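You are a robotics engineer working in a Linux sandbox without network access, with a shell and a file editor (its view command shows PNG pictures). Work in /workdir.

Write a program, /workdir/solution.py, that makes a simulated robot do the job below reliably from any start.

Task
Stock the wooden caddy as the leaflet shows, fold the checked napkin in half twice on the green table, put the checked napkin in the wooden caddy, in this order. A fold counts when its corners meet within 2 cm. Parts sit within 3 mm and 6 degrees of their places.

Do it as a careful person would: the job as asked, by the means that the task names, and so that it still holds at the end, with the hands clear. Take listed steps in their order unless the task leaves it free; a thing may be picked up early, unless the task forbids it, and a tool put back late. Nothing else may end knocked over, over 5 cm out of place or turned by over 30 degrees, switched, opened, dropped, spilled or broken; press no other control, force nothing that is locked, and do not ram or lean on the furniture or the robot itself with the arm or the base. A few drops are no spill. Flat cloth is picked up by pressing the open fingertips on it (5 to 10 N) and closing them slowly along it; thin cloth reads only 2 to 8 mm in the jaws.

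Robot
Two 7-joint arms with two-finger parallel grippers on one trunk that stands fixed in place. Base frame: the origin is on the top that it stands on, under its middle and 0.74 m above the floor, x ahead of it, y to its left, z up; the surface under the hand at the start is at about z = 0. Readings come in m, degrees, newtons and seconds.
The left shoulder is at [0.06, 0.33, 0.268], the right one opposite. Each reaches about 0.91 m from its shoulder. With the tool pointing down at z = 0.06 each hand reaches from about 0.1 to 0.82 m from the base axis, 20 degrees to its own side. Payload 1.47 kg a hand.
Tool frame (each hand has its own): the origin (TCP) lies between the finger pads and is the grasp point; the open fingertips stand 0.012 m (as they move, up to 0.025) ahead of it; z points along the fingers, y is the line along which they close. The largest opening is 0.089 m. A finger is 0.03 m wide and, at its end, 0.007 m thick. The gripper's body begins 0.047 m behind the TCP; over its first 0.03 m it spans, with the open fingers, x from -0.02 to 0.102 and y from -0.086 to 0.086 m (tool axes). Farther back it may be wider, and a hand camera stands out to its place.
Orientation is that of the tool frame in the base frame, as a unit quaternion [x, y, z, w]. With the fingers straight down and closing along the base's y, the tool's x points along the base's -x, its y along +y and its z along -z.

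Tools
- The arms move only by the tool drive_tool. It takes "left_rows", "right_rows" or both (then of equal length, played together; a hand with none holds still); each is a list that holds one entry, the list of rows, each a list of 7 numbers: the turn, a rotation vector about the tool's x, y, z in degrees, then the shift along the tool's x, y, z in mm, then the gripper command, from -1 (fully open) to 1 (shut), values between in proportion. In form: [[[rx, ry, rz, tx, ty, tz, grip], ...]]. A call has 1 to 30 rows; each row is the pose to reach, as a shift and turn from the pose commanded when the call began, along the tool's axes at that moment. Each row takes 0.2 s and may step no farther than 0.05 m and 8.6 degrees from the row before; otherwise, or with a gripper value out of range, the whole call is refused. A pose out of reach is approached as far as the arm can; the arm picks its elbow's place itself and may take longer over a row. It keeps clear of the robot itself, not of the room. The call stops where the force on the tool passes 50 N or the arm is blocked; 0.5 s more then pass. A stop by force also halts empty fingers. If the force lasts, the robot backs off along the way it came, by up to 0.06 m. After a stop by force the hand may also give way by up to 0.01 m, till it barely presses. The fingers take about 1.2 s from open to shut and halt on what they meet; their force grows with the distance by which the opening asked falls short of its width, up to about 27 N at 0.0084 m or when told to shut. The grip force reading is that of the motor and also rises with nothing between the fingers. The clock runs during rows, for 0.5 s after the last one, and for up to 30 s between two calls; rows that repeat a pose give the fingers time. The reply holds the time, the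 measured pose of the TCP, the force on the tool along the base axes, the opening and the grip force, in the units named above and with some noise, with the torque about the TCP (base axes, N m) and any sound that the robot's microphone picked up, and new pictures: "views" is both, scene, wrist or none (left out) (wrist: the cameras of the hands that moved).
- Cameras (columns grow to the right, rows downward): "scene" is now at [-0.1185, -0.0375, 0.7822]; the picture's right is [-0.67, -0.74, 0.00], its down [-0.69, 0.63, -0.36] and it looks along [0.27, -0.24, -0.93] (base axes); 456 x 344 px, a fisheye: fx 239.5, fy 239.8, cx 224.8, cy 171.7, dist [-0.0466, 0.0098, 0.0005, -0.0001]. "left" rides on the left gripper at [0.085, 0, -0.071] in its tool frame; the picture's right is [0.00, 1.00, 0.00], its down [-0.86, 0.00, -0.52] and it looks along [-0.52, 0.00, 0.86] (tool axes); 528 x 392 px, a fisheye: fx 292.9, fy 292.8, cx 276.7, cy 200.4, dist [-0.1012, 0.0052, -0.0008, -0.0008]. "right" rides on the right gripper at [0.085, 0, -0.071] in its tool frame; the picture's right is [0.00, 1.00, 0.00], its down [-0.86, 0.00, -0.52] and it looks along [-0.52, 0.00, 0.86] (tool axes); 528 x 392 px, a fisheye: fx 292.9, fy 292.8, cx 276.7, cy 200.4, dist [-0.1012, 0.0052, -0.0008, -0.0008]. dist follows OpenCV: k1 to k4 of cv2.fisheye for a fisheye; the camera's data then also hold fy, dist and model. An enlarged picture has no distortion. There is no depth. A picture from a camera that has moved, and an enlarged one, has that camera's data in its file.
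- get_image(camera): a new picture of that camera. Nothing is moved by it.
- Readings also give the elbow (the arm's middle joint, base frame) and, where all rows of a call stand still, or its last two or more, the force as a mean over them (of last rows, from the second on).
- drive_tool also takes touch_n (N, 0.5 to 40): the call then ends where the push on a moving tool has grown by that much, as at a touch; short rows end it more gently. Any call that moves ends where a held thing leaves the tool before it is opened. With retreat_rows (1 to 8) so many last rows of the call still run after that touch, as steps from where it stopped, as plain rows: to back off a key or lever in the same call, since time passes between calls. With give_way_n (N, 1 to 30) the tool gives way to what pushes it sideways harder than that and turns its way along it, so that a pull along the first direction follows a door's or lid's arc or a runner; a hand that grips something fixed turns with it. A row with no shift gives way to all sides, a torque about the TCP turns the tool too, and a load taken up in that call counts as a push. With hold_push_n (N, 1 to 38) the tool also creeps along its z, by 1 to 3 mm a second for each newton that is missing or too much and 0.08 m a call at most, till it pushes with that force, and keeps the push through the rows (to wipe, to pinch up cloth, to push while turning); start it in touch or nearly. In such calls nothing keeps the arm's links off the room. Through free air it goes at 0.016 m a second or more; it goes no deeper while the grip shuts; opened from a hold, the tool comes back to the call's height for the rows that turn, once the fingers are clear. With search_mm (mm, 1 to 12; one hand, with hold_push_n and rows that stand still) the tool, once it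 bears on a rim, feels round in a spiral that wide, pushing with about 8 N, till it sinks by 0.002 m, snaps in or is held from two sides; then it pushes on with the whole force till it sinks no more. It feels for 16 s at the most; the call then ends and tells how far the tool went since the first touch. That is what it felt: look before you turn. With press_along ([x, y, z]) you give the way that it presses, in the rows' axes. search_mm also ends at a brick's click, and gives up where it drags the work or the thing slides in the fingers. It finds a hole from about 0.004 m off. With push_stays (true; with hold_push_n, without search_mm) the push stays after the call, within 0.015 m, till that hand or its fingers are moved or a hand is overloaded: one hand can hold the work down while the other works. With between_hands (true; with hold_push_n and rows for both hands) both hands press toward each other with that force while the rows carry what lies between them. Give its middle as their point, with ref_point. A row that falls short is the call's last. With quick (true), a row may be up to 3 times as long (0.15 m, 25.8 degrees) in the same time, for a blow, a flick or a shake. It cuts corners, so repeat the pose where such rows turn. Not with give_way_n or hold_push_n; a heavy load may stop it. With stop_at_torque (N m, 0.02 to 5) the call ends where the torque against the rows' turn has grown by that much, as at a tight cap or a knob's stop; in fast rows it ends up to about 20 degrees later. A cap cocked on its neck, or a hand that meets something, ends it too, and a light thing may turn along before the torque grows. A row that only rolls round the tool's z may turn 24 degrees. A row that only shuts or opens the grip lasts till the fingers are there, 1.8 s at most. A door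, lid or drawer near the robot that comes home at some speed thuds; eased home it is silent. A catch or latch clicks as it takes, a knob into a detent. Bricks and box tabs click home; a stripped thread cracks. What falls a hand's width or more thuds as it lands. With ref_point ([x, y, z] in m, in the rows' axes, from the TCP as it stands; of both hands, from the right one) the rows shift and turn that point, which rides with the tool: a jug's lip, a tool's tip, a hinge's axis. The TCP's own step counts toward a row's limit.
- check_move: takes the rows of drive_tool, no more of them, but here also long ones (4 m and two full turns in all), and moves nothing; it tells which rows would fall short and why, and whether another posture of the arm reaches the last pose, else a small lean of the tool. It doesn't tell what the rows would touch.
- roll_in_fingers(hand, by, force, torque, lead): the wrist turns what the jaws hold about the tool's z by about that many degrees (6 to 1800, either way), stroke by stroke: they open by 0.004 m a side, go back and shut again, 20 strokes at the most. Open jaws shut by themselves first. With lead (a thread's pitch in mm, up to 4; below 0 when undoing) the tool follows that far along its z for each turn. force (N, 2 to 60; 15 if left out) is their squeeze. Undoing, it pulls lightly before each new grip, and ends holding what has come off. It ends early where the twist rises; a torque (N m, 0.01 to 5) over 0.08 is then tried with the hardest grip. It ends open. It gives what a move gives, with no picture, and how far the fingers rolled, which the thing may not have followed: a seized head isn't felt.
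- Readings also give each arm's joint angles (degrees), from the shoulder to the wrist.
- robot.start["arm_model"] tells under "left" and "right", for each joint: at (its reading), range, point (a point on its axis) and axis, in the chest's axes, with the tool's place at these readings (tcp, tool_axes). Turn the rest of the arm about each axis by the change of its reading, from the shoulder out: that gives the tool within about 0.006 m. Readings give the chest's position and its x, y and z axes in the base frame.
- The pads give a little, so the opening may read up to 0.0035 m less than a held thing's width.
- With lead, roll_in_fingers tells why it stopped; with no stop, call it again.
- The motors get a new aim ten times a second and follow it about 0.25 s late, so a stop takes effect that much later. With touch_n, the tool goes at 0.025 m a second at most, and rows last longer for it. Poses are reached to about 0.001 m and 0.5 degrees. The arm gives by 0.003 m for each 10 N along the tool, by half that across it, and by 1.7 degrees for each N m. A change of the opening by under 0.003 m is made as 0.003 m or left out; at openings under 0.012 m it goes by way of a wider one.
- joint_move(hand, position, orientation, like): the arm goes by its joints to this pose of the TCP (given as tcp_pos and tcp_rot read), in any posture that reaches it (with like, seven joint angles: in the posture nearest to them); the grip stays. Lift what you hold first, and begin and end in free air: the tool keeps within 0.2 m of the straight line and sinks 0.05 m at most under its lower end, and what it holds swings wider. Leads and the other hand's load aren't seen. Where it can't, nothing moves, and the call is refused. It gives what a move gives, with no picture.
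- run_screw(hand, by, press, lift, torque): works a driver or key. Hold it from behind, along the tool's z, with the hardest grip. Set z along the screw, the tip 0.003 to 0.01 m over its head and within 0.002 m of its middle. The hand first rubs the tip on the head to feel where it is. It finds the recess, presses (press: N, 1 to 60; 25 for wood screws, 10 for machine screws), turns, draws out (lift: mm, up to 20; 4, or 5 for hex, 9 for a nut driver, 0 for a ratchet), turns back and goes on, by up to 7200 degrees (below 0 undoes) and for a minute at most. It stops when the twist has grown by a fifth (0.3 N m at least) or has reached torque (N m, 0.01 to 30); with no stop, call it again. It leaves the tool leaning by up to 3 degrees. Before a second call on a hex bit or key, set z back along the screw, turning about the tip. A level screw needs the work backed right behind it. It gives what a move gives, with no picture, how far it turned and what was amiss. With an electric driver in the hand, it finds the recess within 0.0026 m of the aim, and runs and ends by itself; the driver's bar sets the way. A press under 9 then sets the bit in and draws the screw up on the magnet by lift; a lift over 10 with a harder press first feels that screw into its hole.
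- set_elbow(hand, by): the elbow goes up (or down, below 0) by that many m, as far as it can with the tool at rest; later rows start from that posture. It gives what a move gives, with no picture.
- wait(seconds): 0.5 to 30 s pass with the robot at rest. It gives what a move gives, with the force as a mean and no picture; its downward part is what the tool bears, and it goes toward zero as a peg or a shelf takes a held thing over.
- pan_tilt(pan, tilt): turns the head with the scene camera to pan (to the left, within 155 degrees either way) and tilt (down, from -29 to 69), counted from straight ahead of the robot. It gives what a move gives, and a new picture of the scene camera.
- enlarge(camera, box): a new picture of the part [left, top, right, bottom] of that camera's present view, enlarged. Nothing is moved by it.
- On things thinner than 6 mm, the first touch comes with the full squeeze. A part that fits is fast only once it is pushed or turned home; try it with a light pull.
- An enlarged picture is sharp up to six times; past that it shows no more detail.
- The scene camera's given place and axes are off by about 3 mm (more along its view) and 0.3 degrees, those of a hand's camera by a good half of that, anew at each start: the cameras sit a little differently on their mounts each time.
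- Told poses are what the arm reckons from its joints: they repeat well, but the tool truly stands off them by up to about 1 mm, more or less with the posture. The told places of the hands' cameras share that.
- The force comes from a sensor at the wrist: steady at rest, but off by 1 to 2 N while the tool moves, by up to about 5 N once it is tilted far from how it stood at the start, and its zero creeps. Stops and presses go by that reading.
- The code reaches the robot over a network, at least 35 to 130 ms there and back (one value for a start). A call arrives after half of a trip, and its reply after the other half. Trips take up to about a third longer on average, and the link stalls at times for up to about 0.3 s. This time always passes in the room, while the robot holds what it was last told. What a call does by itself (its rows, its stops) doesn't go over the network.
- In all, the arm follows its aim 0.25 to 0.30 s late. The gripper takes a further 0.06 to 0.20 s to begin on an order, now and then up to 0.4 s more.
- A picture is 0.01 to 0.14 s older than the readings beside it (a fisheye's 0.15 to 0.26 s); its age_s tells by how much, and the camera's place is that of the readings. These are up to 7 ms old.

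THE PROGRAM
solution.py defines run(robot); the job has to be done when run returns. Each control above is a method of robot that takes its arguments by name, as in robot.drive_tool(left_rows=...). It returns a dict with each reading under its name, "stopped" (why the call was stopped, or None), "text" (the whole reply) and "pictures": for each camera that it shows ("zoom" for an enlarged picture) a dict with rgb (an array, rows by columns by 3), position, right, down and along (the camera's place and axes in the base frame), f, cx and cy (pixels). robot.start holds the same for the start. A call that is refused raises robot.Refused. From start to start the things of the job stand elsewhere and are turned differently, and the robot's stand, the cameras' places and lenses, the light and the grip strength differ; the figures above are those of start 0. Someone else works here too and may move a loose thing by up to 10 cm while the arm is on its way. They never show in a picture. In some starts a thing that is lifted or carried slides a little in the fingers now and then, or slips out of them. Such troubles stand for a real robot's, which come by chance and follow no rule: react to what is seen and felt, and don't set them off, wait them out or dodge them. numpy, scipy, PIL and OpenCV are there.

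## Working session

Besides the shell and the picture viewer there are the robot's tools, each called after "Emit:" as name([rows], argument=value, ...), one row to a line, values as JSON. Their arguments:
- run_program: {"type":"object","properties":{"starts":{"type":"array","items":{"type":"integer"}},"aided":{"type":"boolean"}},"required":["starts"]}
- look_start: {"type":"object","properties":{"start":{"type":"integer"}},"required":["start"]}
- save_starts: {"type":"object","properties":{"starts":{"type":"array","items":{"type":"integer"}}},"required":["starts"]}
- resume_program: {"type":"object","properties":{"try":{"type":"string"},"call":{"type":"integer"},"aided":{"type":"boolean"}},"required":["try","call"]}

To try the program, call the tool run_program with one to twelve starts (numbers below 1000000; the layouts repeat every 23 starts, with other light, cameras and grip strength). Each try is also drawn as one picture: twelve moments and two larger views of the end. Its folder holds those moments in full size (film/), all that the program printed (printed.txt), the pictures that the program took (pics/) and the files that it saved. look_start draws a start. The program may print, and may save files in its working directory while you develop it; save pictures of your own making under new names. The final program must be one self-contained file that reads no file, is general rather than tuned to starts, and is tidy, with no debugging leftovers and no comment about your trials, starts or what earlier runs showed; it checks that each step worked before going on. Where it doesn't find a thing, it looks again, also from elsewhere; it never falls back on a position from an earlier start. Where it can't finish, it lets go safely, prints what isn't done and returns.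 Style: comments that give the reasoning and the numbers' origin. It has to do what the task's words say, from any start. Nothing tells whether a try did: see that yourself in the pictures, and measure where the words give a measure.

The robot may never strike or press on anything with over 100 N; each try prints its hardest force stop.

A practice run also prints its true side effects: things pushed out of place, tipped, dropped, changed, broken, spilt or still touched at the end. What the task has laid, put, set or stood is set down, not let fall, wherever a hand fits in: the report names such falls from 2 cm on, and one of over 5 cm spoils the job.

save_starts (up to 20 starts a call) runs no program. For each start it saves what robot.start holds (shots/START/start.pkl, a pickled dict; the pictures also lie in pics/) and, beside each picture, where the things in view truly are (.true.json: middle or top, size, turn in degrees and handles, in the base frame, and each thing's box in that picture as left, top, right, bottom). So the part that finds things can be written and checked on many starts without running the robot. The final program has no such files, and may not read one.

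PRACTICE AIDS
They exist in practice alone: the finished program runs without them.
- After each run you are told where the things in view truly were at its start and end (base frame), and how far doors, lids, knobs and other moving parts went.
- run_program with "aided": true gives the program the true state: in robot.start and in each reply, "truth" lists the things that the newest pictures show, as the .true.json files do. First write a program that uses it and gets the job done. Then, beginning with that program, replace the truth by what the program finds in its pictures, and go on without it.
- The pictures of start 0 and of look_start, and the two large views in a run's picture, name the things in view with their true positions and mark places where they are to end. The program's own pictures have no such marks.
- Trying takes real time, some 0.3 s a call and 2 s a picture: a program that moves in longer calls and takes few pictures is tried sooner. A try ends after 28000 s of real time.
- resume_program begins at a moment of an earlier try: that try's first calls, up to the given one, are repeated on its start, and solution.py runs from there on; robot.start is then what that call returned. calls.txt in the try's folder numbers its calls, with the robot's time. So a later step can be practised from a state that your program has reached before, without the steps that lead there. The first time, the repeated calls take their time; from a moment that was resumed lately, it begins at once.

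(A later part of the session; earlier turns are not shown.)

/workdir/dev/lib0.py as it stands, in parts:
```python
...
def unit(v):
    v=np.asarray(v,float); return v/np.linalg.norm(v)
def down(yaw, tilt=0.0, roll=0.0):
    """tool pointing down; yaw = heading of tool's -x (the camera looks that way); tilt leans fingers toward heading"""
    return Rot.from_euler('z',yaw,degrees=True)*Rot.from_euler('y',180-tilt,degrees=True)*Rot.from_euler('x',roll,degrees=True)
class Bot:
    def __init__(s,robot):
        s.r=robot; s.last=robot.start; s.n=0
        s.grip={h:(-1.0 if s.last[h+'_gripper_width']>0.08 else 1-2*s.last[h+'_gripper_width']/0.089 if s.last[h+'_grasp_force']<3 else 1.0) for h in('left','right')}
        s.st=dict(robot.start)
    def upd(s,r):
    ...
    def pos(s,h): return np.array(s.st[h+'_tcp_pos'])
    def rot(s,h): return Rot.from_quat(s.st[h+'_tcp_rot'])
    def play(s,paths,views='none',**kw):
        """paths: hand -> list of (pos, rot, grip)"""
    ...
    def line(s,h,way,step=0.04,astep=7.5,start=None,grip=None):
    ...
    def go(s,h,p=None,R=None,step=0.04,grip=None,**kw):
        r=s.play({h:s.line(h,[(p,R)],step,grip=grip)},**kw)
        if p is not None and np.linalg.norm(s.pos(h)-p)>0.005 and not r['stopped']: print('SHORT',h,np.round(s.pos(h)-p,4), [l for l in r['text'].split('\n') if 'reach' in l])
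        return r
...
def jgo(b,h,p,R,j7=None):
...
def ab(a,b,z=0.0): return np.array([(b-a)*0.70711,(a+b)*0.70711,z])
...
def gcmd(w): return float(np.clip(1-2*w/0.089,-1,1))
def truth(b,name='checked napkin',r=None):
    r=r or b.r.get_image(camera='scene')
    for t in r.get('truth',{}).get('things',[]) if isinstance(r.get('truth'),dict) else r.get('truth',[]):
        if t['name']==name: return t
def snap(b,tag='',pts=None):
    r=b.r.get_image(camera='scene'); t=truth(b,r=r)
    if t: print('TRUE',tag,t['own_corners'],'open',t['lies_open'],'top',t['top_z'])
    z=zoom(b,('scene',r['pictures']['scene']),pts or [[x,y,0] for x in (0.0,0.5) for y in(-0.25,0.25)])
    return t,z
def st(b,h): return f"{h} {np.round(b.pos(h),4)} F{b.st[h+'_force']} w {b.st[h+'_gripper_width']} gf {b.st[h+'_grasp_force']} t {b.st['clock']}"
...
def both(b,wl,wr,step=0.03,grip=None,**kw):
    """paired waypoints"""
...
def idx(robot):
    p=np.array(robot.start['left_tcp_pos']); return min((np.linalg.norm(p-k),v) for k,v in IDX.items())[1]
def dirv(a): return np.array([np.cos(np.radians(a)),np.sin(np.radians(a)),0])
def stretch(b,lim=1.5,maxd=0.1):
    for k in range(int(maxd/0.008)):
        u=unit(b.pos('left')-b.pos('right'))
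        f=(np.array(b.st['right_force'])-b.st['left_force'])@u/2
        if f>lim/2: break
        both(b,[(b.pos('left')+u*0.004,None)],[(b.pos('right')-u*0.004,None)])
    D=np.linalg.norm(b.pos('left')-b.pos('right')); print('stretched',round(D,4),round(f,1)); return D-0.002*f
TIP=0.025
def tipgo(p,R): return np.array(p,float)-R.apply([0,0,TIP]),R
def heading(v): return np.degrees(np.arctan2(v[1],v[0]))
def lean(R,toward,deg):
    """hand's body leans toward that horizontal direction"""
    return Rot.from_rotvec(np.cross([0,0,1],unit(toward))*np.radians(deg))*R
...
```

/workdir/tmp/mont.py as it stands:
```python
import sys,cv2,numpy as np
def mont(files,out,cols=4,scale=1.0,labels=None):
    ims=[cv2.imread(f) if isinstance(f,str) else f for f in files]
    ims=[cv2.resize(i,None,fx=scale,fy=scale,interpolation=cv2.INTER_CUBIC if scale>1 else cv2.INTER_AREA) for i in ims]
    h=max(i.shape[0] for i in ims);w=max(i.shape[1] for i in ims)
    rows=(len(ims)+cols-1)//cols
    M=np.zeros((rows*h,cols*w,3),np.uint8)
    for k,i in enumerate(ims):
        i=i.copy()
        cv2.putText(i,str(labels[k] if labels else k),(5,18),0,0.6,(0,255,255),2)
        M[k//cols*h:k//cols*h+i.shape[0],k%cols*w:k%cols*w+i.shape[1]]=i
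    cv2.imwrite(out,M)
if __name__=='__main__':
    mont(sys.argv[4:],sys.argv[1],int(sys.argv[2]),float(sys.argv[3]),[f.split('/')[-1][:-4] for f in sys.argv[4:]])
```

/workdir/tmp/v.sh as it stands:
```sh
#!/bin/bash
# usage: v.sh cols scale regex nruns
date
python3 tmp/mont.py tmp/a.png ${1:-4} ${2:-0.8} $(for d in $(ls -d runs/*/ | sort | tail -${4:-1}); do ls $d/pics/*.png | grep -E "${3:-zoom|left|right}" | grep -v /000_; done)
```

View /workdir/tmp/a.png

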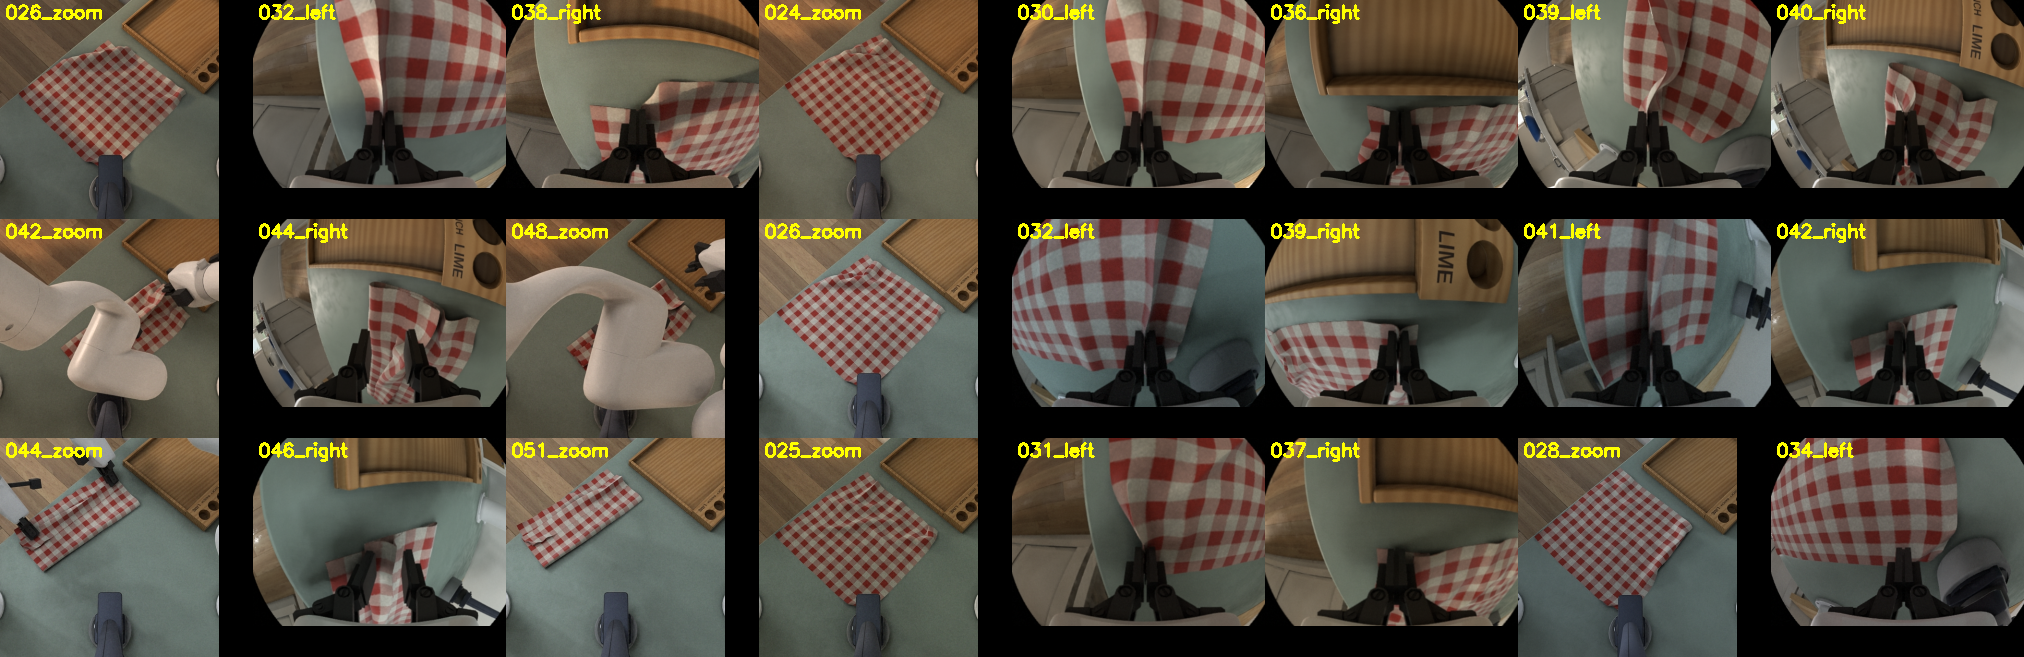

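```bash
cd /workdir; d=runs/009_start2/pics; python3 tmp/mont.py tmp/a.png 3 1 $d/032_left.png $d/039_right.png $d/041_left.png $d/042_right.png $d/046_right.png $d/051_zoom.png; cat runs/009_start2/calls.txt | sed -n 20,34p | tr '\n' ';'
```

```text
20 46.1 s enlarge;21 49.4 s drive_tool;22 51.2 s drive_tool;23 54.0 s drive_tool;24 54.8 s drive_tool;25 54.9 s get_image;26 57.3 s drive_tool;27 59.7 s drive_tool;28 62.5 s drive_tool;29 63.3 s drive_tool;30 63.4 s get_image;31 66.4 s drive_tool;32 66.5 s get_image;33 66.6 s get_image;34 66.6 s get_image;
```

View /workdir/tmp/a.png

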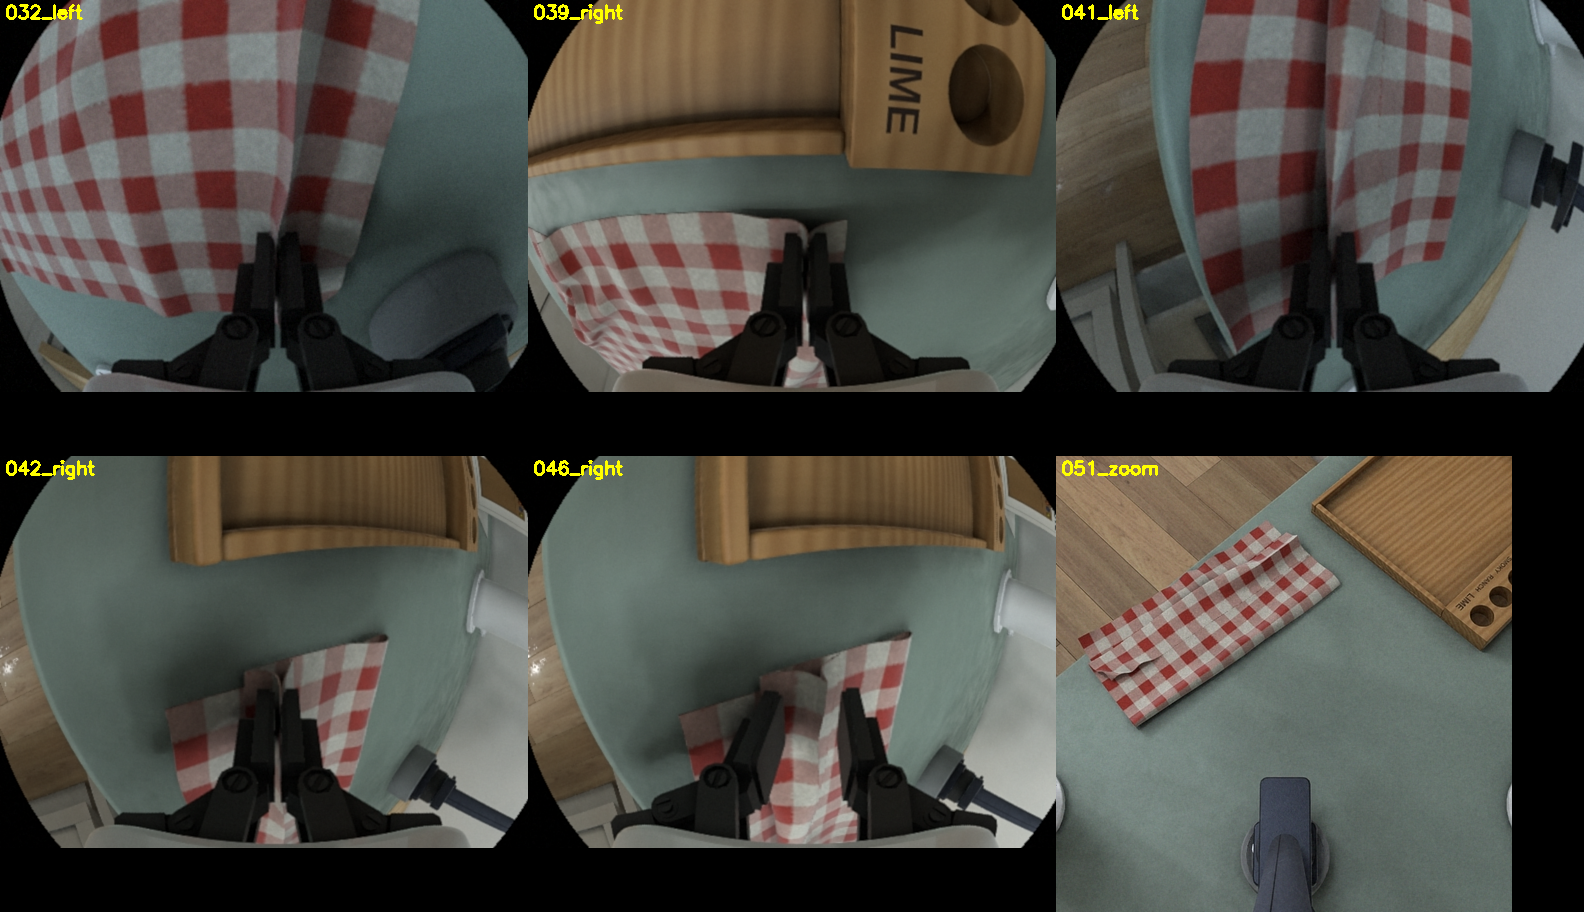

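```bash
cd /workdir; cat >> dev/lib0.py <<'E'
def pinch3(b,h,p,R,w=0.05,push=7,lift=0.006,z0=0.008,hover=0.05):
    p=np.array([p[0],p[1],0.0])
    b.play({h:b.line(h,[tipgo(p+[0,0,hover],R),tipgo(p+[0,0,z0+0.008],R),tipgo(p+[0,0,z0],R)],grip=gcmd(w))})
    if np.linalg.norm(tip(b,h)-p-[0,0,z0])>0.005: print('PINCH SHORT',tip(b,h)-p,[l for l in b.last['text'].split('\n') if 'reach' in l])
    q=(b.pos(h),b.rot(h))
    r=b.play({h:[(*q,gcmd(w))]*6},hold_push_n=push)
    q=(b.pos(h),b.rot(h))
    ws=list(np.linspace(w,0.013,int((w-0.013)/0.005)+1))[1:]
    r=b.play({h:[(*q,gcmd(x)) for x in ws]+[(*q,1)]*2},hold_push_n=push)
    g=b.st[h+'_grasp_force']
    if lift: b.go(h,b.pos(h)+[0,0,lift])
    print('pinch',h,np.round(tip(b,h)-p,4),b.st[h+'_gripper_width'],g,b.st[h+'_grasp_force'],r['stopped'] or '')
    return b.st[h+'_gripper_width']>0.0008
def tip(b,h): return b.pos(h)+b.rot(h).apply([0,0,TIP])
def spread0(b):
    robot=b.r
    jgo(b,'left',[0.30,0.2,0.25],down(180))
    b.go('right',[0.45,-0.45,0.40])
    jgo(b,'right',[0.35,-0.2,0.3],down(180))
    robot.pan_tilt(pan=0,tilt=69)
    ok=pinch3(b,'left',np.array([0.168,0.155,0])+0.026*dirv(-86),down(184),w=0.056,lift=0.02)
    ok&=pinch3(b,'right',np.array([0.12,-0.092,0])+0.026*dirv(80),down(170),w=0.056,lift=0.02)
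    if not ok: return False
    both(b,[([0.22,0.12,0.15],down(180)),([0.25,0.122,0.40],None)],[([0.2,-0.09,0.15],down(180)),([0.25,-0.122,0.40],None)])
    D=stretch(b)
    def pr(bb,z,yaw=225): return (ab(-0.185+D/2,bb,z),down(yaw)),(ab(-0.185-D/2,bb,z),down(yaw))
    W=[pr(0.34,0.40),pr(0.34,0.33),pr(0.27,0.24),pr(0.13,0.08),pr(0.08,0.035)]
    both(b,[w[0] for w in W],[w[1] for w in W])
    both(b,[(None,None)]*3,[(None,None)]*3,grip=gcmd(0.05))
    park(b)
    return True
def park(b):
    both(b,[(b.pos('left')+[0,0,0.08],None),([0.36,0.3,0.22],down(160))],[(b.pos('right')+[0,0,0.08],None),([0.42,-0.32,0.22],down(160))])
def pair(b,way,D,Rs,step=0.03,**kw):
    """way: list of (mid tip point, line direction right->left, lean vector deg)"""
    W={h:[tipgo(np.array(m)+s*D/2*u,lean(Rs(h,u),l,np.linalg.norm(l)) if np.linalg.norm(l) else Rs(h,u)) for m,u,l in way] for h,s in(('left',1),('right',-1))}
    return both(b,W['left'],W['right'],step=step,**kw)
def miss(t):
    C=np.array(t['own_corners']); print('  gaps mm',{f'{i}{j}':int(1000*np.linalg.norm(C[i]-C[j])) for i in range(4) for j in range(i) if np.linalg.norm(C[i]-C[j])<0.12})
UA=ab(1,0); UB=ab(0,1); Z0=np.zeros(3)
E
cat > dev/e1.py <<'E'
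def run(robot):
    b=Bot(robot); i=idx(robot)
    w,step,hh=[(0.04,0.02,0.18),(0.03,0.02,0.18),(0.04,0.035,0.18),(0.05,0.02,0.14)][i%4]; print(w,step,hh)
    if not spread0(b): return
    t,z=snap(b,'laid'); C=np.array(t['own_corners']); C[:,2]=0
    M={'left':(C[0]+C[3])/2,'right':(C[1]+C[2])/2}; u=unit(M['left']-M['right'])
    Rs=lambda h,u: down(heading(u))
    for h,s in(('left',1),('right',-1)):
        if not pinch3(b,h,M[h]-s*u*0.018,Rs(h,u),w=w): return
    D=np.linalg.norm(tip(b,'left')-tip(b,'right')); m=(tip(b,'left')+tip(b,'right'))/2
    pair(b,[(m+[0,0,hh-0.01],u,Z0),(ab(-0.19,0.36,hh),UA,Z0)],D,Rs,step)
    snap(b,'hang')
    pair(b,[(ab(-0.19,0.33,0.135),UA,Z0),(ab(-0.19,0.25,0.09),UA,-UB*10),(ab(-0.19,0.13,0.012),UA,-UB*25)],D,Rs,step)
    both(b,[(None,None)]*3,[(None,None)]*3,grip=gcmd(0.025))
    pair(b,[(ab(-0.19,0.115,0.03),UA,-UB*25),(ab(-0.19,0.115,0.06),UA,Z0)],D,Rs)
    park(b)
    t,z=snap(b,'fold1'); miss(t); C=np.array(t['own_corners']); C[:,2]=0
    mid=C.mean(0); e=unit(C[0]+C[3]-C[1]-C[2]); u=np.cross(e,[0,0,1])
    Rs=lambda h,u: lean(down(heading(u)+180),u*(1 if h=='left' else -1),20)
    M={'left':mid-u*0.02,'right':mid-u*0.145}
    for h in('left','right'):
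        if not pinch3(b,h,M[h],down(heading(u)+180) if h=='left' else Rs(h,u),w=w): return
        if h=='left': b.go(h,*tipgo(tip(b,h)+[0,0,0.004],Rs(h,u)))
    D=np.linalg.norm(tip(b,'left')-tip(b,'right')); m=(tip(b,'left')+tip(b,'right'))/2
    UY=np.array([0,1.0,0])
    pair(b,[(m+[0,0,hh-0.01],u,Z0),(ab(-0.19,0.25,hh),UY,Z0),(ab(-0.19,0.10,hh),UA,Z0)],D,Rs,step)
    snap(b,'hang')
    pair(b,[(ab(-0.19,0.13,0.135),UA,Z0),(ab(-0.19,0.21,0.09),UA,UB*10),(ab(-0.19,0.33,0.014),UA,UB*25)],D,Rs,step)
    both(b,[(None,None)]*3,[(None,None)]*3,grip=gcmd(0.025))
    pair(b,[(ab(-0.19,0.345,0.03),UA,UB*25),(ab(-0.19,0.345,0.06),UA,Z0)],D,Rs)
    park(b)
    t,z=snap(b,'fold2'); miss(t)
E
cat dev/lib0.py dev/e1.py > solution.py
```

```text
(no output)
```

Emit:
run_program(starts=[0,1,2,3], aided=true)

```text
start 0: the program ran to its end; ended at 136 s after 58 calls; force stops 0; side effects: none; picture: runs/010_start0/film.png
truly, at the start (base frame, m): white shaker middle [0.717, -0.297, 0.048], turned 135.0 degrees; black shaker middle [0.674, -0.419, 0.048], turned 135.0 degrees; red sauce bottle middle [0.552, -0.462, 0.055], turned 135.0 degrees; green sauce bottle middle [0.729, -0.364, 0.055], turned 135.0 degrees; orange sauce bottle middle [0.607, -0.407, 0.055], turned 135.0 degrees; ranch bottle middle [0.662, -0.352, 0.055], turned 135.0 degrees; lime juice bottle middle [0.619, -0.474, 0.055], turned 135.0 degrees; checked napkin middle [0.194, 0.027, 0.014], its own corners [[0.247, 0.031, 0.001], [0.231, -0.056, 0.004], [0.12, -0.092, 0.001], [0.168, 0.155, 0.001]], 35% lying open; green table top [0.214, -0.26, 0.0], turned 135.0 degrees; wooden caddy top [0.508, -0.227, 0.006], turned 135.0 degrees; table caddy leaflet middle [0.249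, -0.608, 0.133], turned 127.0 degrees; wooden caddy middle [0.486, -0.249, 0.015], turned 135.0 degrees; bottle board middle [0.654, -0.4, 0.004], turned 135.0 degrees
truly, at the end (base frame, m): white shaker middle [0.717, -0.297, 0.048], turned 135.0 degrees; black shaker middle [0.674, -0.419, 0.048], turned 135.0 degrees; red sauce bottle middle [0.552, -0.462, 0.055], turned 135.0 degrees; green sauce bottle middle [0.729, -0.364, 0.055], turned 135.0 degrees; orange sauce bottle middle [0.607, -0.407, 0.055], turned 135.0 degrees; ranch bottle middle [0.662, -0.352, 0.055], turned 135.0 degrees; lime juice bottle middle [0.619, -0.474, 0.055], turned 135.0 degrees; checked napkin middle [0.316, 0.023, 0.01], its own corners [[0.215, 0.069, 0.002], [0.227, 0.031, 0.001], [0.265, 0.029, 0.001], [0.246, -0.07, 0.01]], 30% lying open; green table top [0.214, -0.26, 0.0], turned 135.0 degrees; wooden caddy top [0.508, -0.227, 0.006], turned 135.0 degrees; wooden caddy middle [0.486, -0.249, 0.015], turned 135.0 degrees
0.04 0.02 0.18
pinch left [-0.      0.0012  0.0176] 0.0024 10.9 11.1 
pinch right [ 0.0023 -0.0001  0.0203] 0.0015 27.6 27.0 
stretched 0.285 1.1
TRUE laid [[0.273, 0.245, 0.01], [0.491, -0.003, 0.001], [0.311, -0.147, 0.001], [0.052, 0.019, 0.001]] open 0.88 top 0.017
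pinch left [0.0003 0.0005 0.0056] 0.0015 7.8 7.3 
pinch right [ 0.0003 -0.0009  0.0034] 0.0021 27.1 26.8 
TRUE hang [[0.277, 0.223, 0.032], [0.527, 0.016, 0.088], [0.439, -0.004, 0.001], [0.241, 0.226, 0.047]] open 0.15 top 0.195
TRUE fold1 [[0.222, 0.173, 0.009], [0.413, -0.099, 0.001], [0.457, 0.005, 0.001], [0.191, 0.188, 0.011]] open 0.57 top 0.025
  gaps mm {'21': 112, '30': 34}
pinch left [ 0.001  -0.0004  0.0032] 0.0024 7.4 7.0 
pinch right [ 0.001  -0.0002  0.0098] 0.0021 3.2 3.2 
TRUE hang [[0.136, -0.012, 0.061], [0.191, -0.007, 0.023], [0.259, 0.012, 0.001], [0.205, -0.076, 0.01]] open 0.13 top 0.204
SHORT left [ 0.007  0.007 -0.032] ['right hand out of reach, approached as far as the arm can: row 1 (row 1: joint 1 at its end (1 is at the shoulder); short by 0.013 m and 0.0 degrees)']
SHORT right [ 0.002  0.    -0.042] ['right hand out of reach, approached as far as the arm can: row 1 (row 1: joint 1 at its end (1 is at the shoulder); short by 0.013 m and 0.0 degrees)']
SHORT left [-0.025 -0.133 -0.088] ['right hand out of reach, approached as far as the arm can: row 3 (row 3: joint 1 at its end (1 is at the shoulder); short by 0.027 m and 0.0 degrees)']
SHORT right [ 0.011  0.378 -0.125] ['right hand out of reach, approached as far as the arm can: row 3 (row 3: joint 1 at its end (1 is at the shoulder); short by 0.027 m and 0.0 degrees)']
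TRUE fold2 [[0.215, 0.069, 0.002], [0.227, 0.031, 0.001], [0.265, 0.029, 0.001], [0.246, -0.07, 0.01]] open 0.3 top 0.037
  gaps mm {'10': 39, '20': 64, '21': 38, '31': 103, '32': 101}

start 1: the program ran to its end; ended at 122 s after 49 calls; force stops 0; side effects: napkin is still touched; picture: runs/010_start1/film.png
truly, at the start (base frame, m): white shaker middle [0.717, -0.297, 0.048], turned 135.0 degrees; black shaker middle [0.674, -0.419, 0.048], turned 135.0 degrees; red sauce bottle middle [0.552, -0.462, 0.055], turned 135.0 degrees; green sauce bottle middle [0.729, -0.364, 0.055], turned 135.0 degrees; orange sauce bottle middle [0.607, -0.407, 0.055], turned 135.0 degrees; ranch bottle middle [0.662, -0.352, 0.055], turned 135.0 degrees; lime juice bottle middle [0.619, -0.474, 0.055], turned 135.0 degrees; checked napkin middle [0.194, 0.027, 0.014], its own corners [[0.247, 0.031, 0.001], [0.231, -0.056, 0.004], [0.12, -0.092, 0.001], [0.168, 0.155, 0.001]], 35% lying open; green table top [0.214, -0.26, 0.0], turned 135.0 degrees; wooden caddy top [0.508, -0.227, 0.006], turned 135.0 degrees; table caddy leaflet middle [0.346, -0.633, 0.133], turned 123.0 degrees; wooden caddy middle [0.486, -0.249, 0.015], turned 135.0 degrees
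truly, at the end (base frame, m): white shaker middle [0.717, -0.297, 0.048], turned 135.0 degrees; black shaker middle [0.674, -0.419, 0.048], turned 135.0 degrees; red sauce bottle middle [0.552, -0.462, 0.055], turned 135.0 degrees; green sauce bottle middle [0.729, -0.364, 0.055], turned 135.0 degrees; orange sauce bottle middle [0.607, -0.407, 0.055], turned 135.0 degrees; ranch bottle middle [0.662, -0.352, 0.055], turned 135.0 degrees; lime juice bottle middle [0.619, -0.474, 0.055], turned 135.0 degrees; checked napkin middle [0.284, 0.021, 0.004], its own corners [[0.247, 0.18, 0.022], [0.432, -0.041, 0.002], [0.448, -0.042, 0.001], [0.236, 0.181, 0.009]], 47% lying open; green table top [0.214, -0.26, 0.0], turned 135.0 degrees; wooden caddy top [0.508, -0.227, 0.006], turned 135.0 degrees; wooden caddy middle [0.486, -0.249, 0.015], turned 135.0 degrees
0.03 0.02 0.18
pinch left [-0.     -0.0002  0.018 ] 0.0024 6.3 7.1 
pinch right [ 0.0009 -0.0003  0.0196] 0.0015 7.4 7.9 
stretched 0.2824 1.3
TRUE laid [[0.267, 0.244, 0.011], [0.487, 0.0, 0.001], [0.26, -0.201, 0.001], [0.05, 0.026, 0.001]] open 0.94 top 0.022
pinch left [0.0008 0.0001 0.0055] 0.0015 7.7 6.9 
pinch right [-0.0006 -0.0009  0.0044] 0.0015 6.0 5.8 
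TRUE hang [[0.274, 0.261, 0.049], [0.522, 0.045, 0.054], [0.499, 0.009, 0.018], [0.279, 0.235, 0.026]] open 0.14 top 0.192
TRUE fold1 [[0.2, 0.179, 0.016], [0.435, -0.056, 0.002], [0.449, -0.047, 0.001], [0.225, 0.182, 0.009]] open 0.51 top 0.029
  gaps mm {'21': 16, '30': 26}
pinch left [-0.0001 -0.0007  0.0057] 0.002 27.5 7.7 
pinch right [0.0003 0.0022 0.0093] 0.0 20.9 20.9

start 2: the program ran to its end; ended at 105 s after 44 calls; force stops 0; side effects: napkin is still touched; picture: runs/010_start2/film.png
truly, at the start (base frame, m): white shaker middle [0.717, -0.297, 0.048], turned 135.0 degrees; black shaker middle [0.674, -0.419, 0.048], turned 135.0 degrees; red sauce bottle middle [0.552, -0.462, 0.055], turned 135.0 degrees; green sauce bottle middle [0.729, -0.364, 0.055], turned 135.0 degrees; orange sauce bottle middle [0.607, -0.407, 0.055], turned 135.0 degrees; ranch bottle middle [0.662, -0.352, 0.055], turned 135.0 degrees; lime juice bottle middle [0.619, -0.474, 0.055], turned 135.0 degrees; checked napkin middle [0.194, 0.027, 0.014], its own corners [[0.247, 0.031, 0.001], [0.231, -0.056, 0.004], [0.12, -0.092, 0.001], [0.168, 0.155, 0.001]], 35% lying open; green table top [0.214, -0.26, 0.0], turned 135.0 degrees; wooden caddy top [0.508, -0.227, 0.006], turned 135.0 degrees; table caddy leaflet middle [0.263, -0.629, 0.133], turned 122.0 degrees; wooden caddy middle [0.486, -0.249, 0.015], turned 135.0 degrees
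truly, at the end (base frame, m): white shaker middle [0.717, -0.297, 0.048], turned 135.0 degrees; black shaker middle [0.674, -0.419, 0.048], turned 135.0 degrees; red sauce bottle middle [0.552, -0.462, 0.055], turned 135.0 degrees; green sauce bottle middle [0.729, -0.364, 0.055], turned 135.0 degrees; orange sauce bottle middle [0.607, -0.407, 0.055], turned 135.0 degrees; ranch bottle middle [0.662, -0.352, 0.055], turned 135.0 degrees; lime juice bottle middle [0.619, -0.474, 0.055], turned 135.0 degrees; checked napkin middle [0.272, 0.015, 0.005], its own corners [[0.229, 0.175, 0.018], [0.427, -0.037, 0.002], [0.438, -0.034, 0.001], [0.207, 0.166, 0.009]], 48% lying open; green table top [0.214, -0.26, 0.0], turned 135.0 degrees; wooden caddy top [0.508, -0.227, 0.006], turned 135.0 degrees; wooden caddy middle [0.486, -0.249, 0.015], turned 135.0 degrees
0.04 0.035 0.18
pinch left [-0.001  -0.0008  0.0182] 0.002 28.3 28.2 
pinch right [-0.0005  0.0013  0.0187] 0.0016 28.0 28.0 
stretched 0.2442 0.9
TRUE laid [[0.273, 0.237, 0.013], [0.496, -0.002, 0.001], [0.279, -0.206, 0.001], [0.062, 0.011, 0.001]] open 0.93 top 0.019
pinch left [-0.0014  0.0009  0.0048] 0.002 10.5 10.1 
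pinch right [0.0001 0.0001 0.003 ] 0.002 27.7 28.3 
TRUE hang [[0.27, 0.249, 0.05], [0.514, 0.025, 0.047], [0.501, 0.027, 0.02], [0.28, 0.221, 0.041]] open 0.12 top 0.196
TRUE fold1 [[0.201, 0.178, 0.022], [0.431, -0.061, 0.002], [0.438, -0.037, 0.001], [0.2, 0.168, 0.01]] open 0.5 top 0.022
  gaps mm {'21': 25, '30': 15}
pinch left [-0.0007  0.0003  0.0036] 0.002 28.1 27.9 
pinch right [0.0013 0.0022 0.0078] 0.0 23.1 23.1

start 3: the program ran to its end; ended at 112 s after 45 calls; force stops 0; side effects: napkin is still touched; picture: runs/010_start3/film.png
truly, at the start (base frame, m): white shaker middle [0.717, -0.297, 0.048], turned 135.0 degrees; black shaker middle [0.674, -0.419, 0.048], turned 135.0 degrees; red sauce bottle middle [0.552, -0.462, 0.055], turned 135.0 degrees; green sauce bottle middle [0.729, -0.364, 0.055], turned 135.0 degrees; orange sauce bottle middle [0.607, -0.407, 0.055], turned 135.0 degrees; ranch bottle middle [0.662, -0.352, 0.055], turned 135.0 degrees; lime juice bottle middle [0.619, -0.474, 0.055], turned 135.0 degrees; checked napkin middle [0.194, 0.027, 0.014], its own corners [[0.247, 0.031, 0.001], [0.231, -0.055, 0.004], [0.12, -0.092, 0.001], [0.168, 0.155, 0.001]], 35% lying open; green table top [0.214, -0.26, 0.0], turned 135.0 degrees; wooden caddy top [0.508, -0.227, 0.006], turned 135.0 degrees; table caddy leaflet middle [0.335, -0.607, 0.133], turned 139.0 degrees; wooden caddy middle [0.486, -0.249, 0.015], turned 135.0 degrees
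truly, at the end (base frame, m): white shaker middle [0.717, -0.297, 0.048], turned 135.0 degrees; black shaker middle [0.674, -0.419, 0.048], turned 135.0 degrees; red sauce bottle middle [0.552, -0.462, 0.055], turned 135.0 degrees; green sauce bottle middle [0.729, -0.364, 0.055], turned 135.0 degrees; orange sauce bottle middle [0.607, -0.407, 0.055], turned 135.0 degrees; ranch bottle middle [0.662, -0.352, 0.055], turned 135.0 degrees; lime juice bottle middle [0.619, -0.474, 0.055], turned 135.0 degrees; checked napkin middle [0.278, 0.008, 0.005], its own corners [[0.219, 0.158, 0.019], [0.423, -0.042, 0.009], [0.409, -0.075, 0.001], [0.229, 0.135, 0.001]], 41% lying open; green table top [0.214, -0.26, 0.0], turned 135.0 degrees; wooden caddy top [0.508, -0.227, 0.006], turned 135.0 degrees; wooden caddy middle [0.486, -0.249, 0.015], turned 135.0 degrees
0.05 0.02 0.14
pinch left [-0.0015 -0.      0.0187] 0.0028 3.9 4.3 
pinch right [-0.0007  0.0006  0.019 ] 0.0017 28.1 27.5 
stretched 0.2507 1.6
TRUE laid [[0.27, 0.235, 0.013], [0.484, -0.002, 0.001], [0.277, -0.208, 0.001], [0.062, 0.007, 0.001]] open 0.92 top 0.019
pinch left [-0.0008  0.0006  0.0044] 0.0025 4.0 4.2 
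pinch right [0.0006 0.0001 0.003 ] 0.002 28.1 27.3 
TRUE hang [[0.272, 0.249, 0.01], [0.51, 0.021, 0.007], [0.468, -0.029, 0.001], [0.25, 0.193, 0.001]] open 0.22 top 0.156
TRUE fold1 [[0.195, 0.166, 0.019], [0.427, -0.069, 0.021], [0.422, -0.084, 0.001], [0.207, 0.144, 0.001]] open 0.44 top 0.021
  gaps mm {'21': 25, '30': 30}
pinch left [ 0.0007 -0.0006  0.0043] 0.0129 25.6 25.1 
stopped: stopped in row 3 (right hand): the held thing left the tool; the commanded pose is now the measured one
pinch right [0.0014 0.0011 0.0109] 0.0 0.2 22.5 stopped in row 3 (right hand): the held thing left the tool; the commanded pose is now the measured one
```

```bash
cd /workdir; tmp/v.sh 5 0.8 "zoom" 4
```

```text
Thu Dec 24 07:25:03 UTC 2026
```

View /workdir/tmp/a.png

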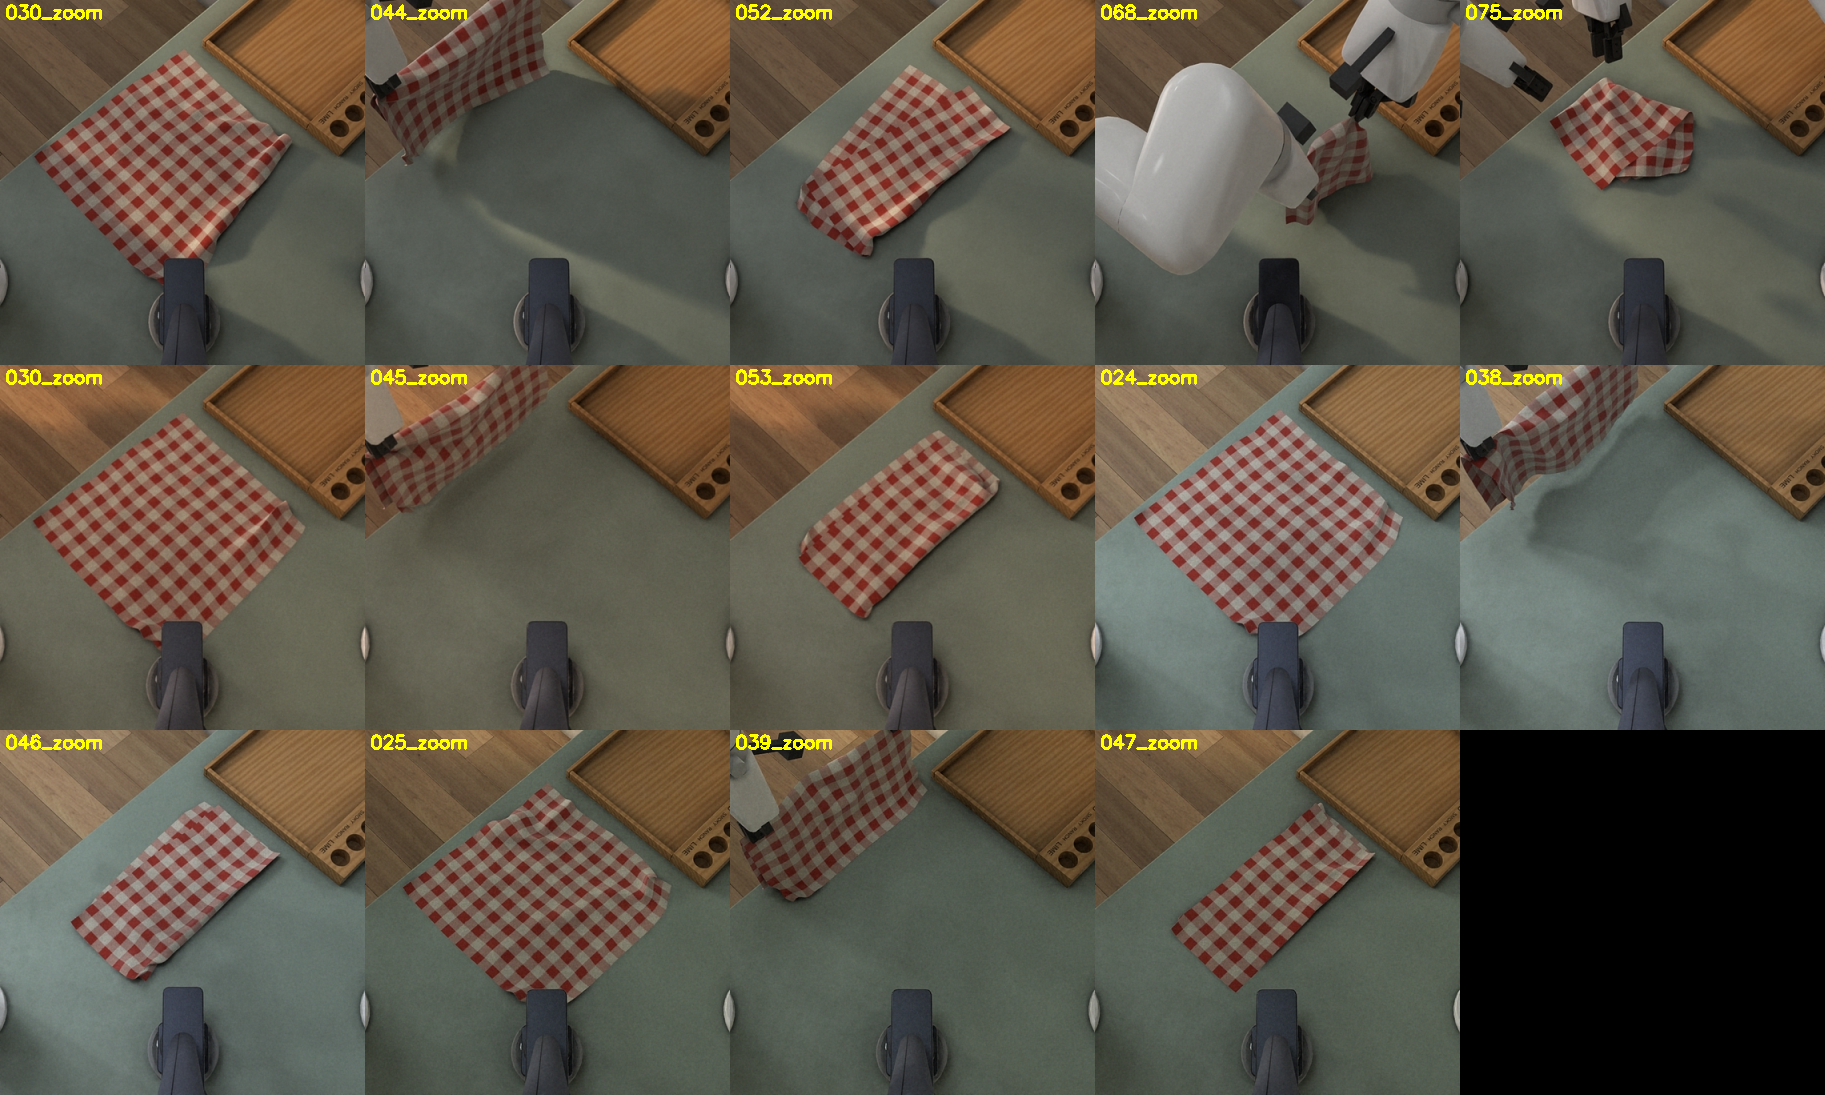

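```bash
cd /workdir; python3 - <<'E'
s=open('dev/lib0.py').read()
s=s.replace("s.r=robot; s.last=robot.start; s.n=0","s.r=robot; s.last=robot.start if 'left_tcp_pos' in robot.start else robot.wait(seconds=0.5); s.n=0").replace("s.st=dict(robot.start)","s.st=dict(s.last)")
s+='''
def jaws(b,h,r=60):
    return b.r.enlarge(camera=h,box=[277-r,245-r,277+r,245+r])['pictures']['zoom']
def pinch4(b,h,edge,out,R,e=0.025,gap=0.008,push=7,bias=2.0,lift=0.0,pin=1.0,dw=0.0036):
    """inner finger's face e inside the hem, outer finger's face gap outside"""
    w=e+gap; edge=np.array([edge[0],edge[1],0.0]); p=edge+out*(gap-w/2); R=lean(R,out,bias)
    b.play({h:b.line(h,[tipgo(p+[0,0,0.05],R),tipgo(p+[0,0,0.016],R),tipgo(p+[0,0,0.006],R)],grip=gcmd(w))})
    q=(b.pos(h),b.rot(h))
    r=b.play({h:[(*q,gcmd(w))]*8},hold_push_n=push)
    s0=f"{np.round(tip(b,h)-p,4)} F{b.st[h+'_force']} T{b.st[h+'_wrist_torque']}"
    q,Q=(b.pos(h),b.rot(h))
    ws=list(np.linspace(w,0.013,int((w-0.013)/dw)+1))[1:]
    rows=[(q-out*pin*(w-x)/2,Q,gcmd(x)) for x in ws]+[(q-out*pin*(w-0.008)/2,Q,1)]+[(q-out*pin*(w-0.003)/2,Q,1)]*3
    r=b.play({h:rows},hold_push_n=push)
    if lift: b.go(h,b.pos(h)+[0,0,lift])
    print('pinch',h,s0,'w',b.st[h+'_gripper_width'],b.st[h+'_grasp_force'],r['stopped'] or '')
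    return b.st[h+'_gripper_width']>0.0008
'''
open('dev/lib0.py','w').write(s)
E
cat > dev/e1.py <<'E'
def run(robot):
    b=Bot(robot)
    trials=[('right',1,2,0,dict(e=0.025,bias=2)),('right',2,1,3,dict(e=0.035,bias=3)),('left',0,3,1,dict(e=0.025,bias=4)),('left',0,1,3,dict(e=0.018,bias=3)),('right',1,2,0,dict(e=0.03,bias=0,pin=0)),]
    for h,i,j,k,kw in trials:
        C=np.array(truth(b)['own_corners']); C[:,2]=0
        out=unit(C[i]-C[j]); along=unit(C[k]-C[i]); out=unit(out-along*(out@along))
        R=down(heading(along))
        jgo(b,h,C[i]+[0,0,0.12]+along*0.02,R)
        print(kw); pinch4(b,h,C[i]+along*0.018,out,R,**kw)
        jaws(b,h)
        b.go(h,b.pos(h)+[0,0,0.03]-out*0.01); jaws(b,h)
        r=b.r.get_image(camera=h); c=np.array(truth(b,r=r)['own_corners'][i]); print('   corner rel tip (out,along,up)',np.round(np.array([out,along,[0,0,1]])@(c-tip(b,h)),4))
        b.go(h,b.pos(h)-[0,0,0.024]+out*0.01); b.go(h,b.pos(h),grip=gcmd(0.03)); b.go(h,b.pos(h)+[0,0,0.02]+out*0.02); jaws(b,h,90)
        r=b.r.get_image(camera=h); c=np.array(truth(b,r=r)['own_corners'][i]); print('   after',np.round(np.array([out,along,[0,0,1]])@(c-C[i]),4))
        b.go(h,b.pos(h)+[0,0,0.1])
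        jgo(b,h,[0.36,0.3,0.22] if h=='left' else [0.42,-0.32,0.22],down(160))
E
cat dev/lib0.py dev/e1.py > solution.py; tail -4 runs/008_start0/calls.txt
```

```text
19 41.8 s drive_tool
20 46.1 s drive_tool
21 46.1 s get_image
22 46.2 s enlarge
```

Emit:
resume_program(try="runs/008_start0", call=20, aided=true)

```text
start 0: the program ran to its end; ended at 137 s after 80 calls; force stops 0; side effects: none; picture: runs/011_start0/film.png
truly, at the start (base frame, m): white shaker middle [0.717, -0.297, 0.048], turned 135.0 degrees; black shaker middle [0.674, -0.419, 0.048], turned 135.0 degrees; red sauce bottle middle [0.552, -0.462, 0.055], turned 135.0 degrees; green sauce bottle middle [0.729, -0.364, 0.055], turned 135.0 degrees; orange sauce bottle middle [0.607, -0.407, 0.055], turned 135.0 degrees; ranch bottle middle [0.662, -0.352, 0.055], turned 135.0 degrees; lime juice bottle middle [0.619, -0.474, 0.055], turned 135.0 degrees; checked napkin middle [0.194, 0.027, 0.014], its own corners [[0.247, 0.031, 0.001], [0.231, -0.056, 0.004], [0.12, -0.092, 0.001], [0.168, 0.155, 0.001]], 35% lying open; green table top [0.214, -0.26, 0.0], turned 135.0 degrees; wooden caddy top [0.508, -0.227, 0.006], turned 135.0 degrees; table caddy leaflet middle [0.249, -0.608, 0.133], turned 127.0 degrees; wooden caddy middle [0.486, -0.249, 0.015], turned 135.0 degrees; bottle board middle [0.654, -0.4, 0.004], turned 135.0 degrees
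truly, at the end (base frame, m): white shaker middle [0.717, -0.297, 0.048], turned 135.0 degrees; black shaker middle [0.674, -0.419, 0.048], turned 135.0 degrees; red sauce bottle middle [0.552, -0.462, 0.055], turned 135.0 degrees; green sauce bottle middle [0.729, -0.364, 0.055], turned 135.0 degrees; orange sauce bottle middle [0.607, -0.407, 0.055], turned 135.0 degrees; ranch bottle middle [0.662, -0.352, 0.055], turned 135.0 degrees; lime juice bottle middle [0.619, -0.474, 0.055], turned 135.0 degrees; checked napkin middle [0.278, 0.004, 0.001], its own corners [[0.286, 0.238, 0.003], [0.489, -0.001, 0.007], [0.278, -0.23, 0.001], [0.063, 0.008, 0.001]], 96% lying open; green table top [0.214, -0.26, 0.0], turned 135.0 degrees; wooden caddy top [0.508, -0.227, 0.006], turned 135.0 degrees; wooden caddy middle [0.486, -0.249, 0.015], turned 135.0 degrees; bottle board middle [0.654, -0.4, 0.004], turned 135.0 degrees; table caddy leaflet middle [0.249, -0.608, 0.133], turned 127.0 degrees; soup bowl middle [0.368, 0.679, 0.194], turned -135.0 degrees
{'e': 0.025, 'bias': 2}
pinch right [0.001  0.0001 0.0012] F[-1.1, -1.1, 6.7] T[0.05, 0.02, 0.0] w 0.0015 7.5 
SHORT right [-0.0028 -0.0021 -0.005 ] []
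   corner rel tip (out,along,up) [-0.0007 -0.0142 -0.0035]
   after [-0.0072  0.0024  0.001 ]
{'e': 0.035, 'bias': 3}
pinch right [0.0009 0.0006 0.0005] F[-0.2, -3.1, 6.9] T[-0.07, 0.1, 0.02] w 0.0075 22.0 
   corner rel tip (out,along,up) [ 0.0062 -0.0179  0.0119]
   after [-0.0007 -0.0099  0.001 ]
{'e': 0.025, 'bias': 4}
pinch left [0.0012 0.0001 0.0006] F[-1.6, 3.8, 7.3] T[0.07, -0.12, 0.05] w 0.0093 26.2 
   corner rel tip (out,along,up) [ 0.0001 -0.0149  0.0089]
   after [-0.0134  0.0008  0.015 ]
{'e': 0.018, 'bias': 3}
pinch left [ 0.0002 -0.0007  0.0007] F[-2.7, 1.3, 7.1] T[0.09, 0.11, 0.03] w 0.0012 0.1 
stopped: stopped in row 1 (left hand): the held thing left the tool; the commanded pose is now the measured one
   corner rel tip (out,along,up) [ 0.006  -0.0272  0.0074]
   after [-0.0027 -0.0114  0.002 ]
{'e': 0.03, 'bias': 0, 'pin': 0}
pinch right [0.0009 0.0004 0.0012] F[-1.2, -0.7, 6.9] T[-0.15, 0.12, -0.02] w 0.0039 4.3 
SHORT right [-0.0007 -0.001  -0.0054] []
   corner rel tip (out,along,up) [-0.0007 -0.0129  0.0124]
   after [0.0056 0.0005 0.007 ]
```

```bash
cd /workdir; tmp/v.sh 6 0.6 "zoom" 1
```

```text
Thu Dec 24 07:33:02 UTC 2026
```

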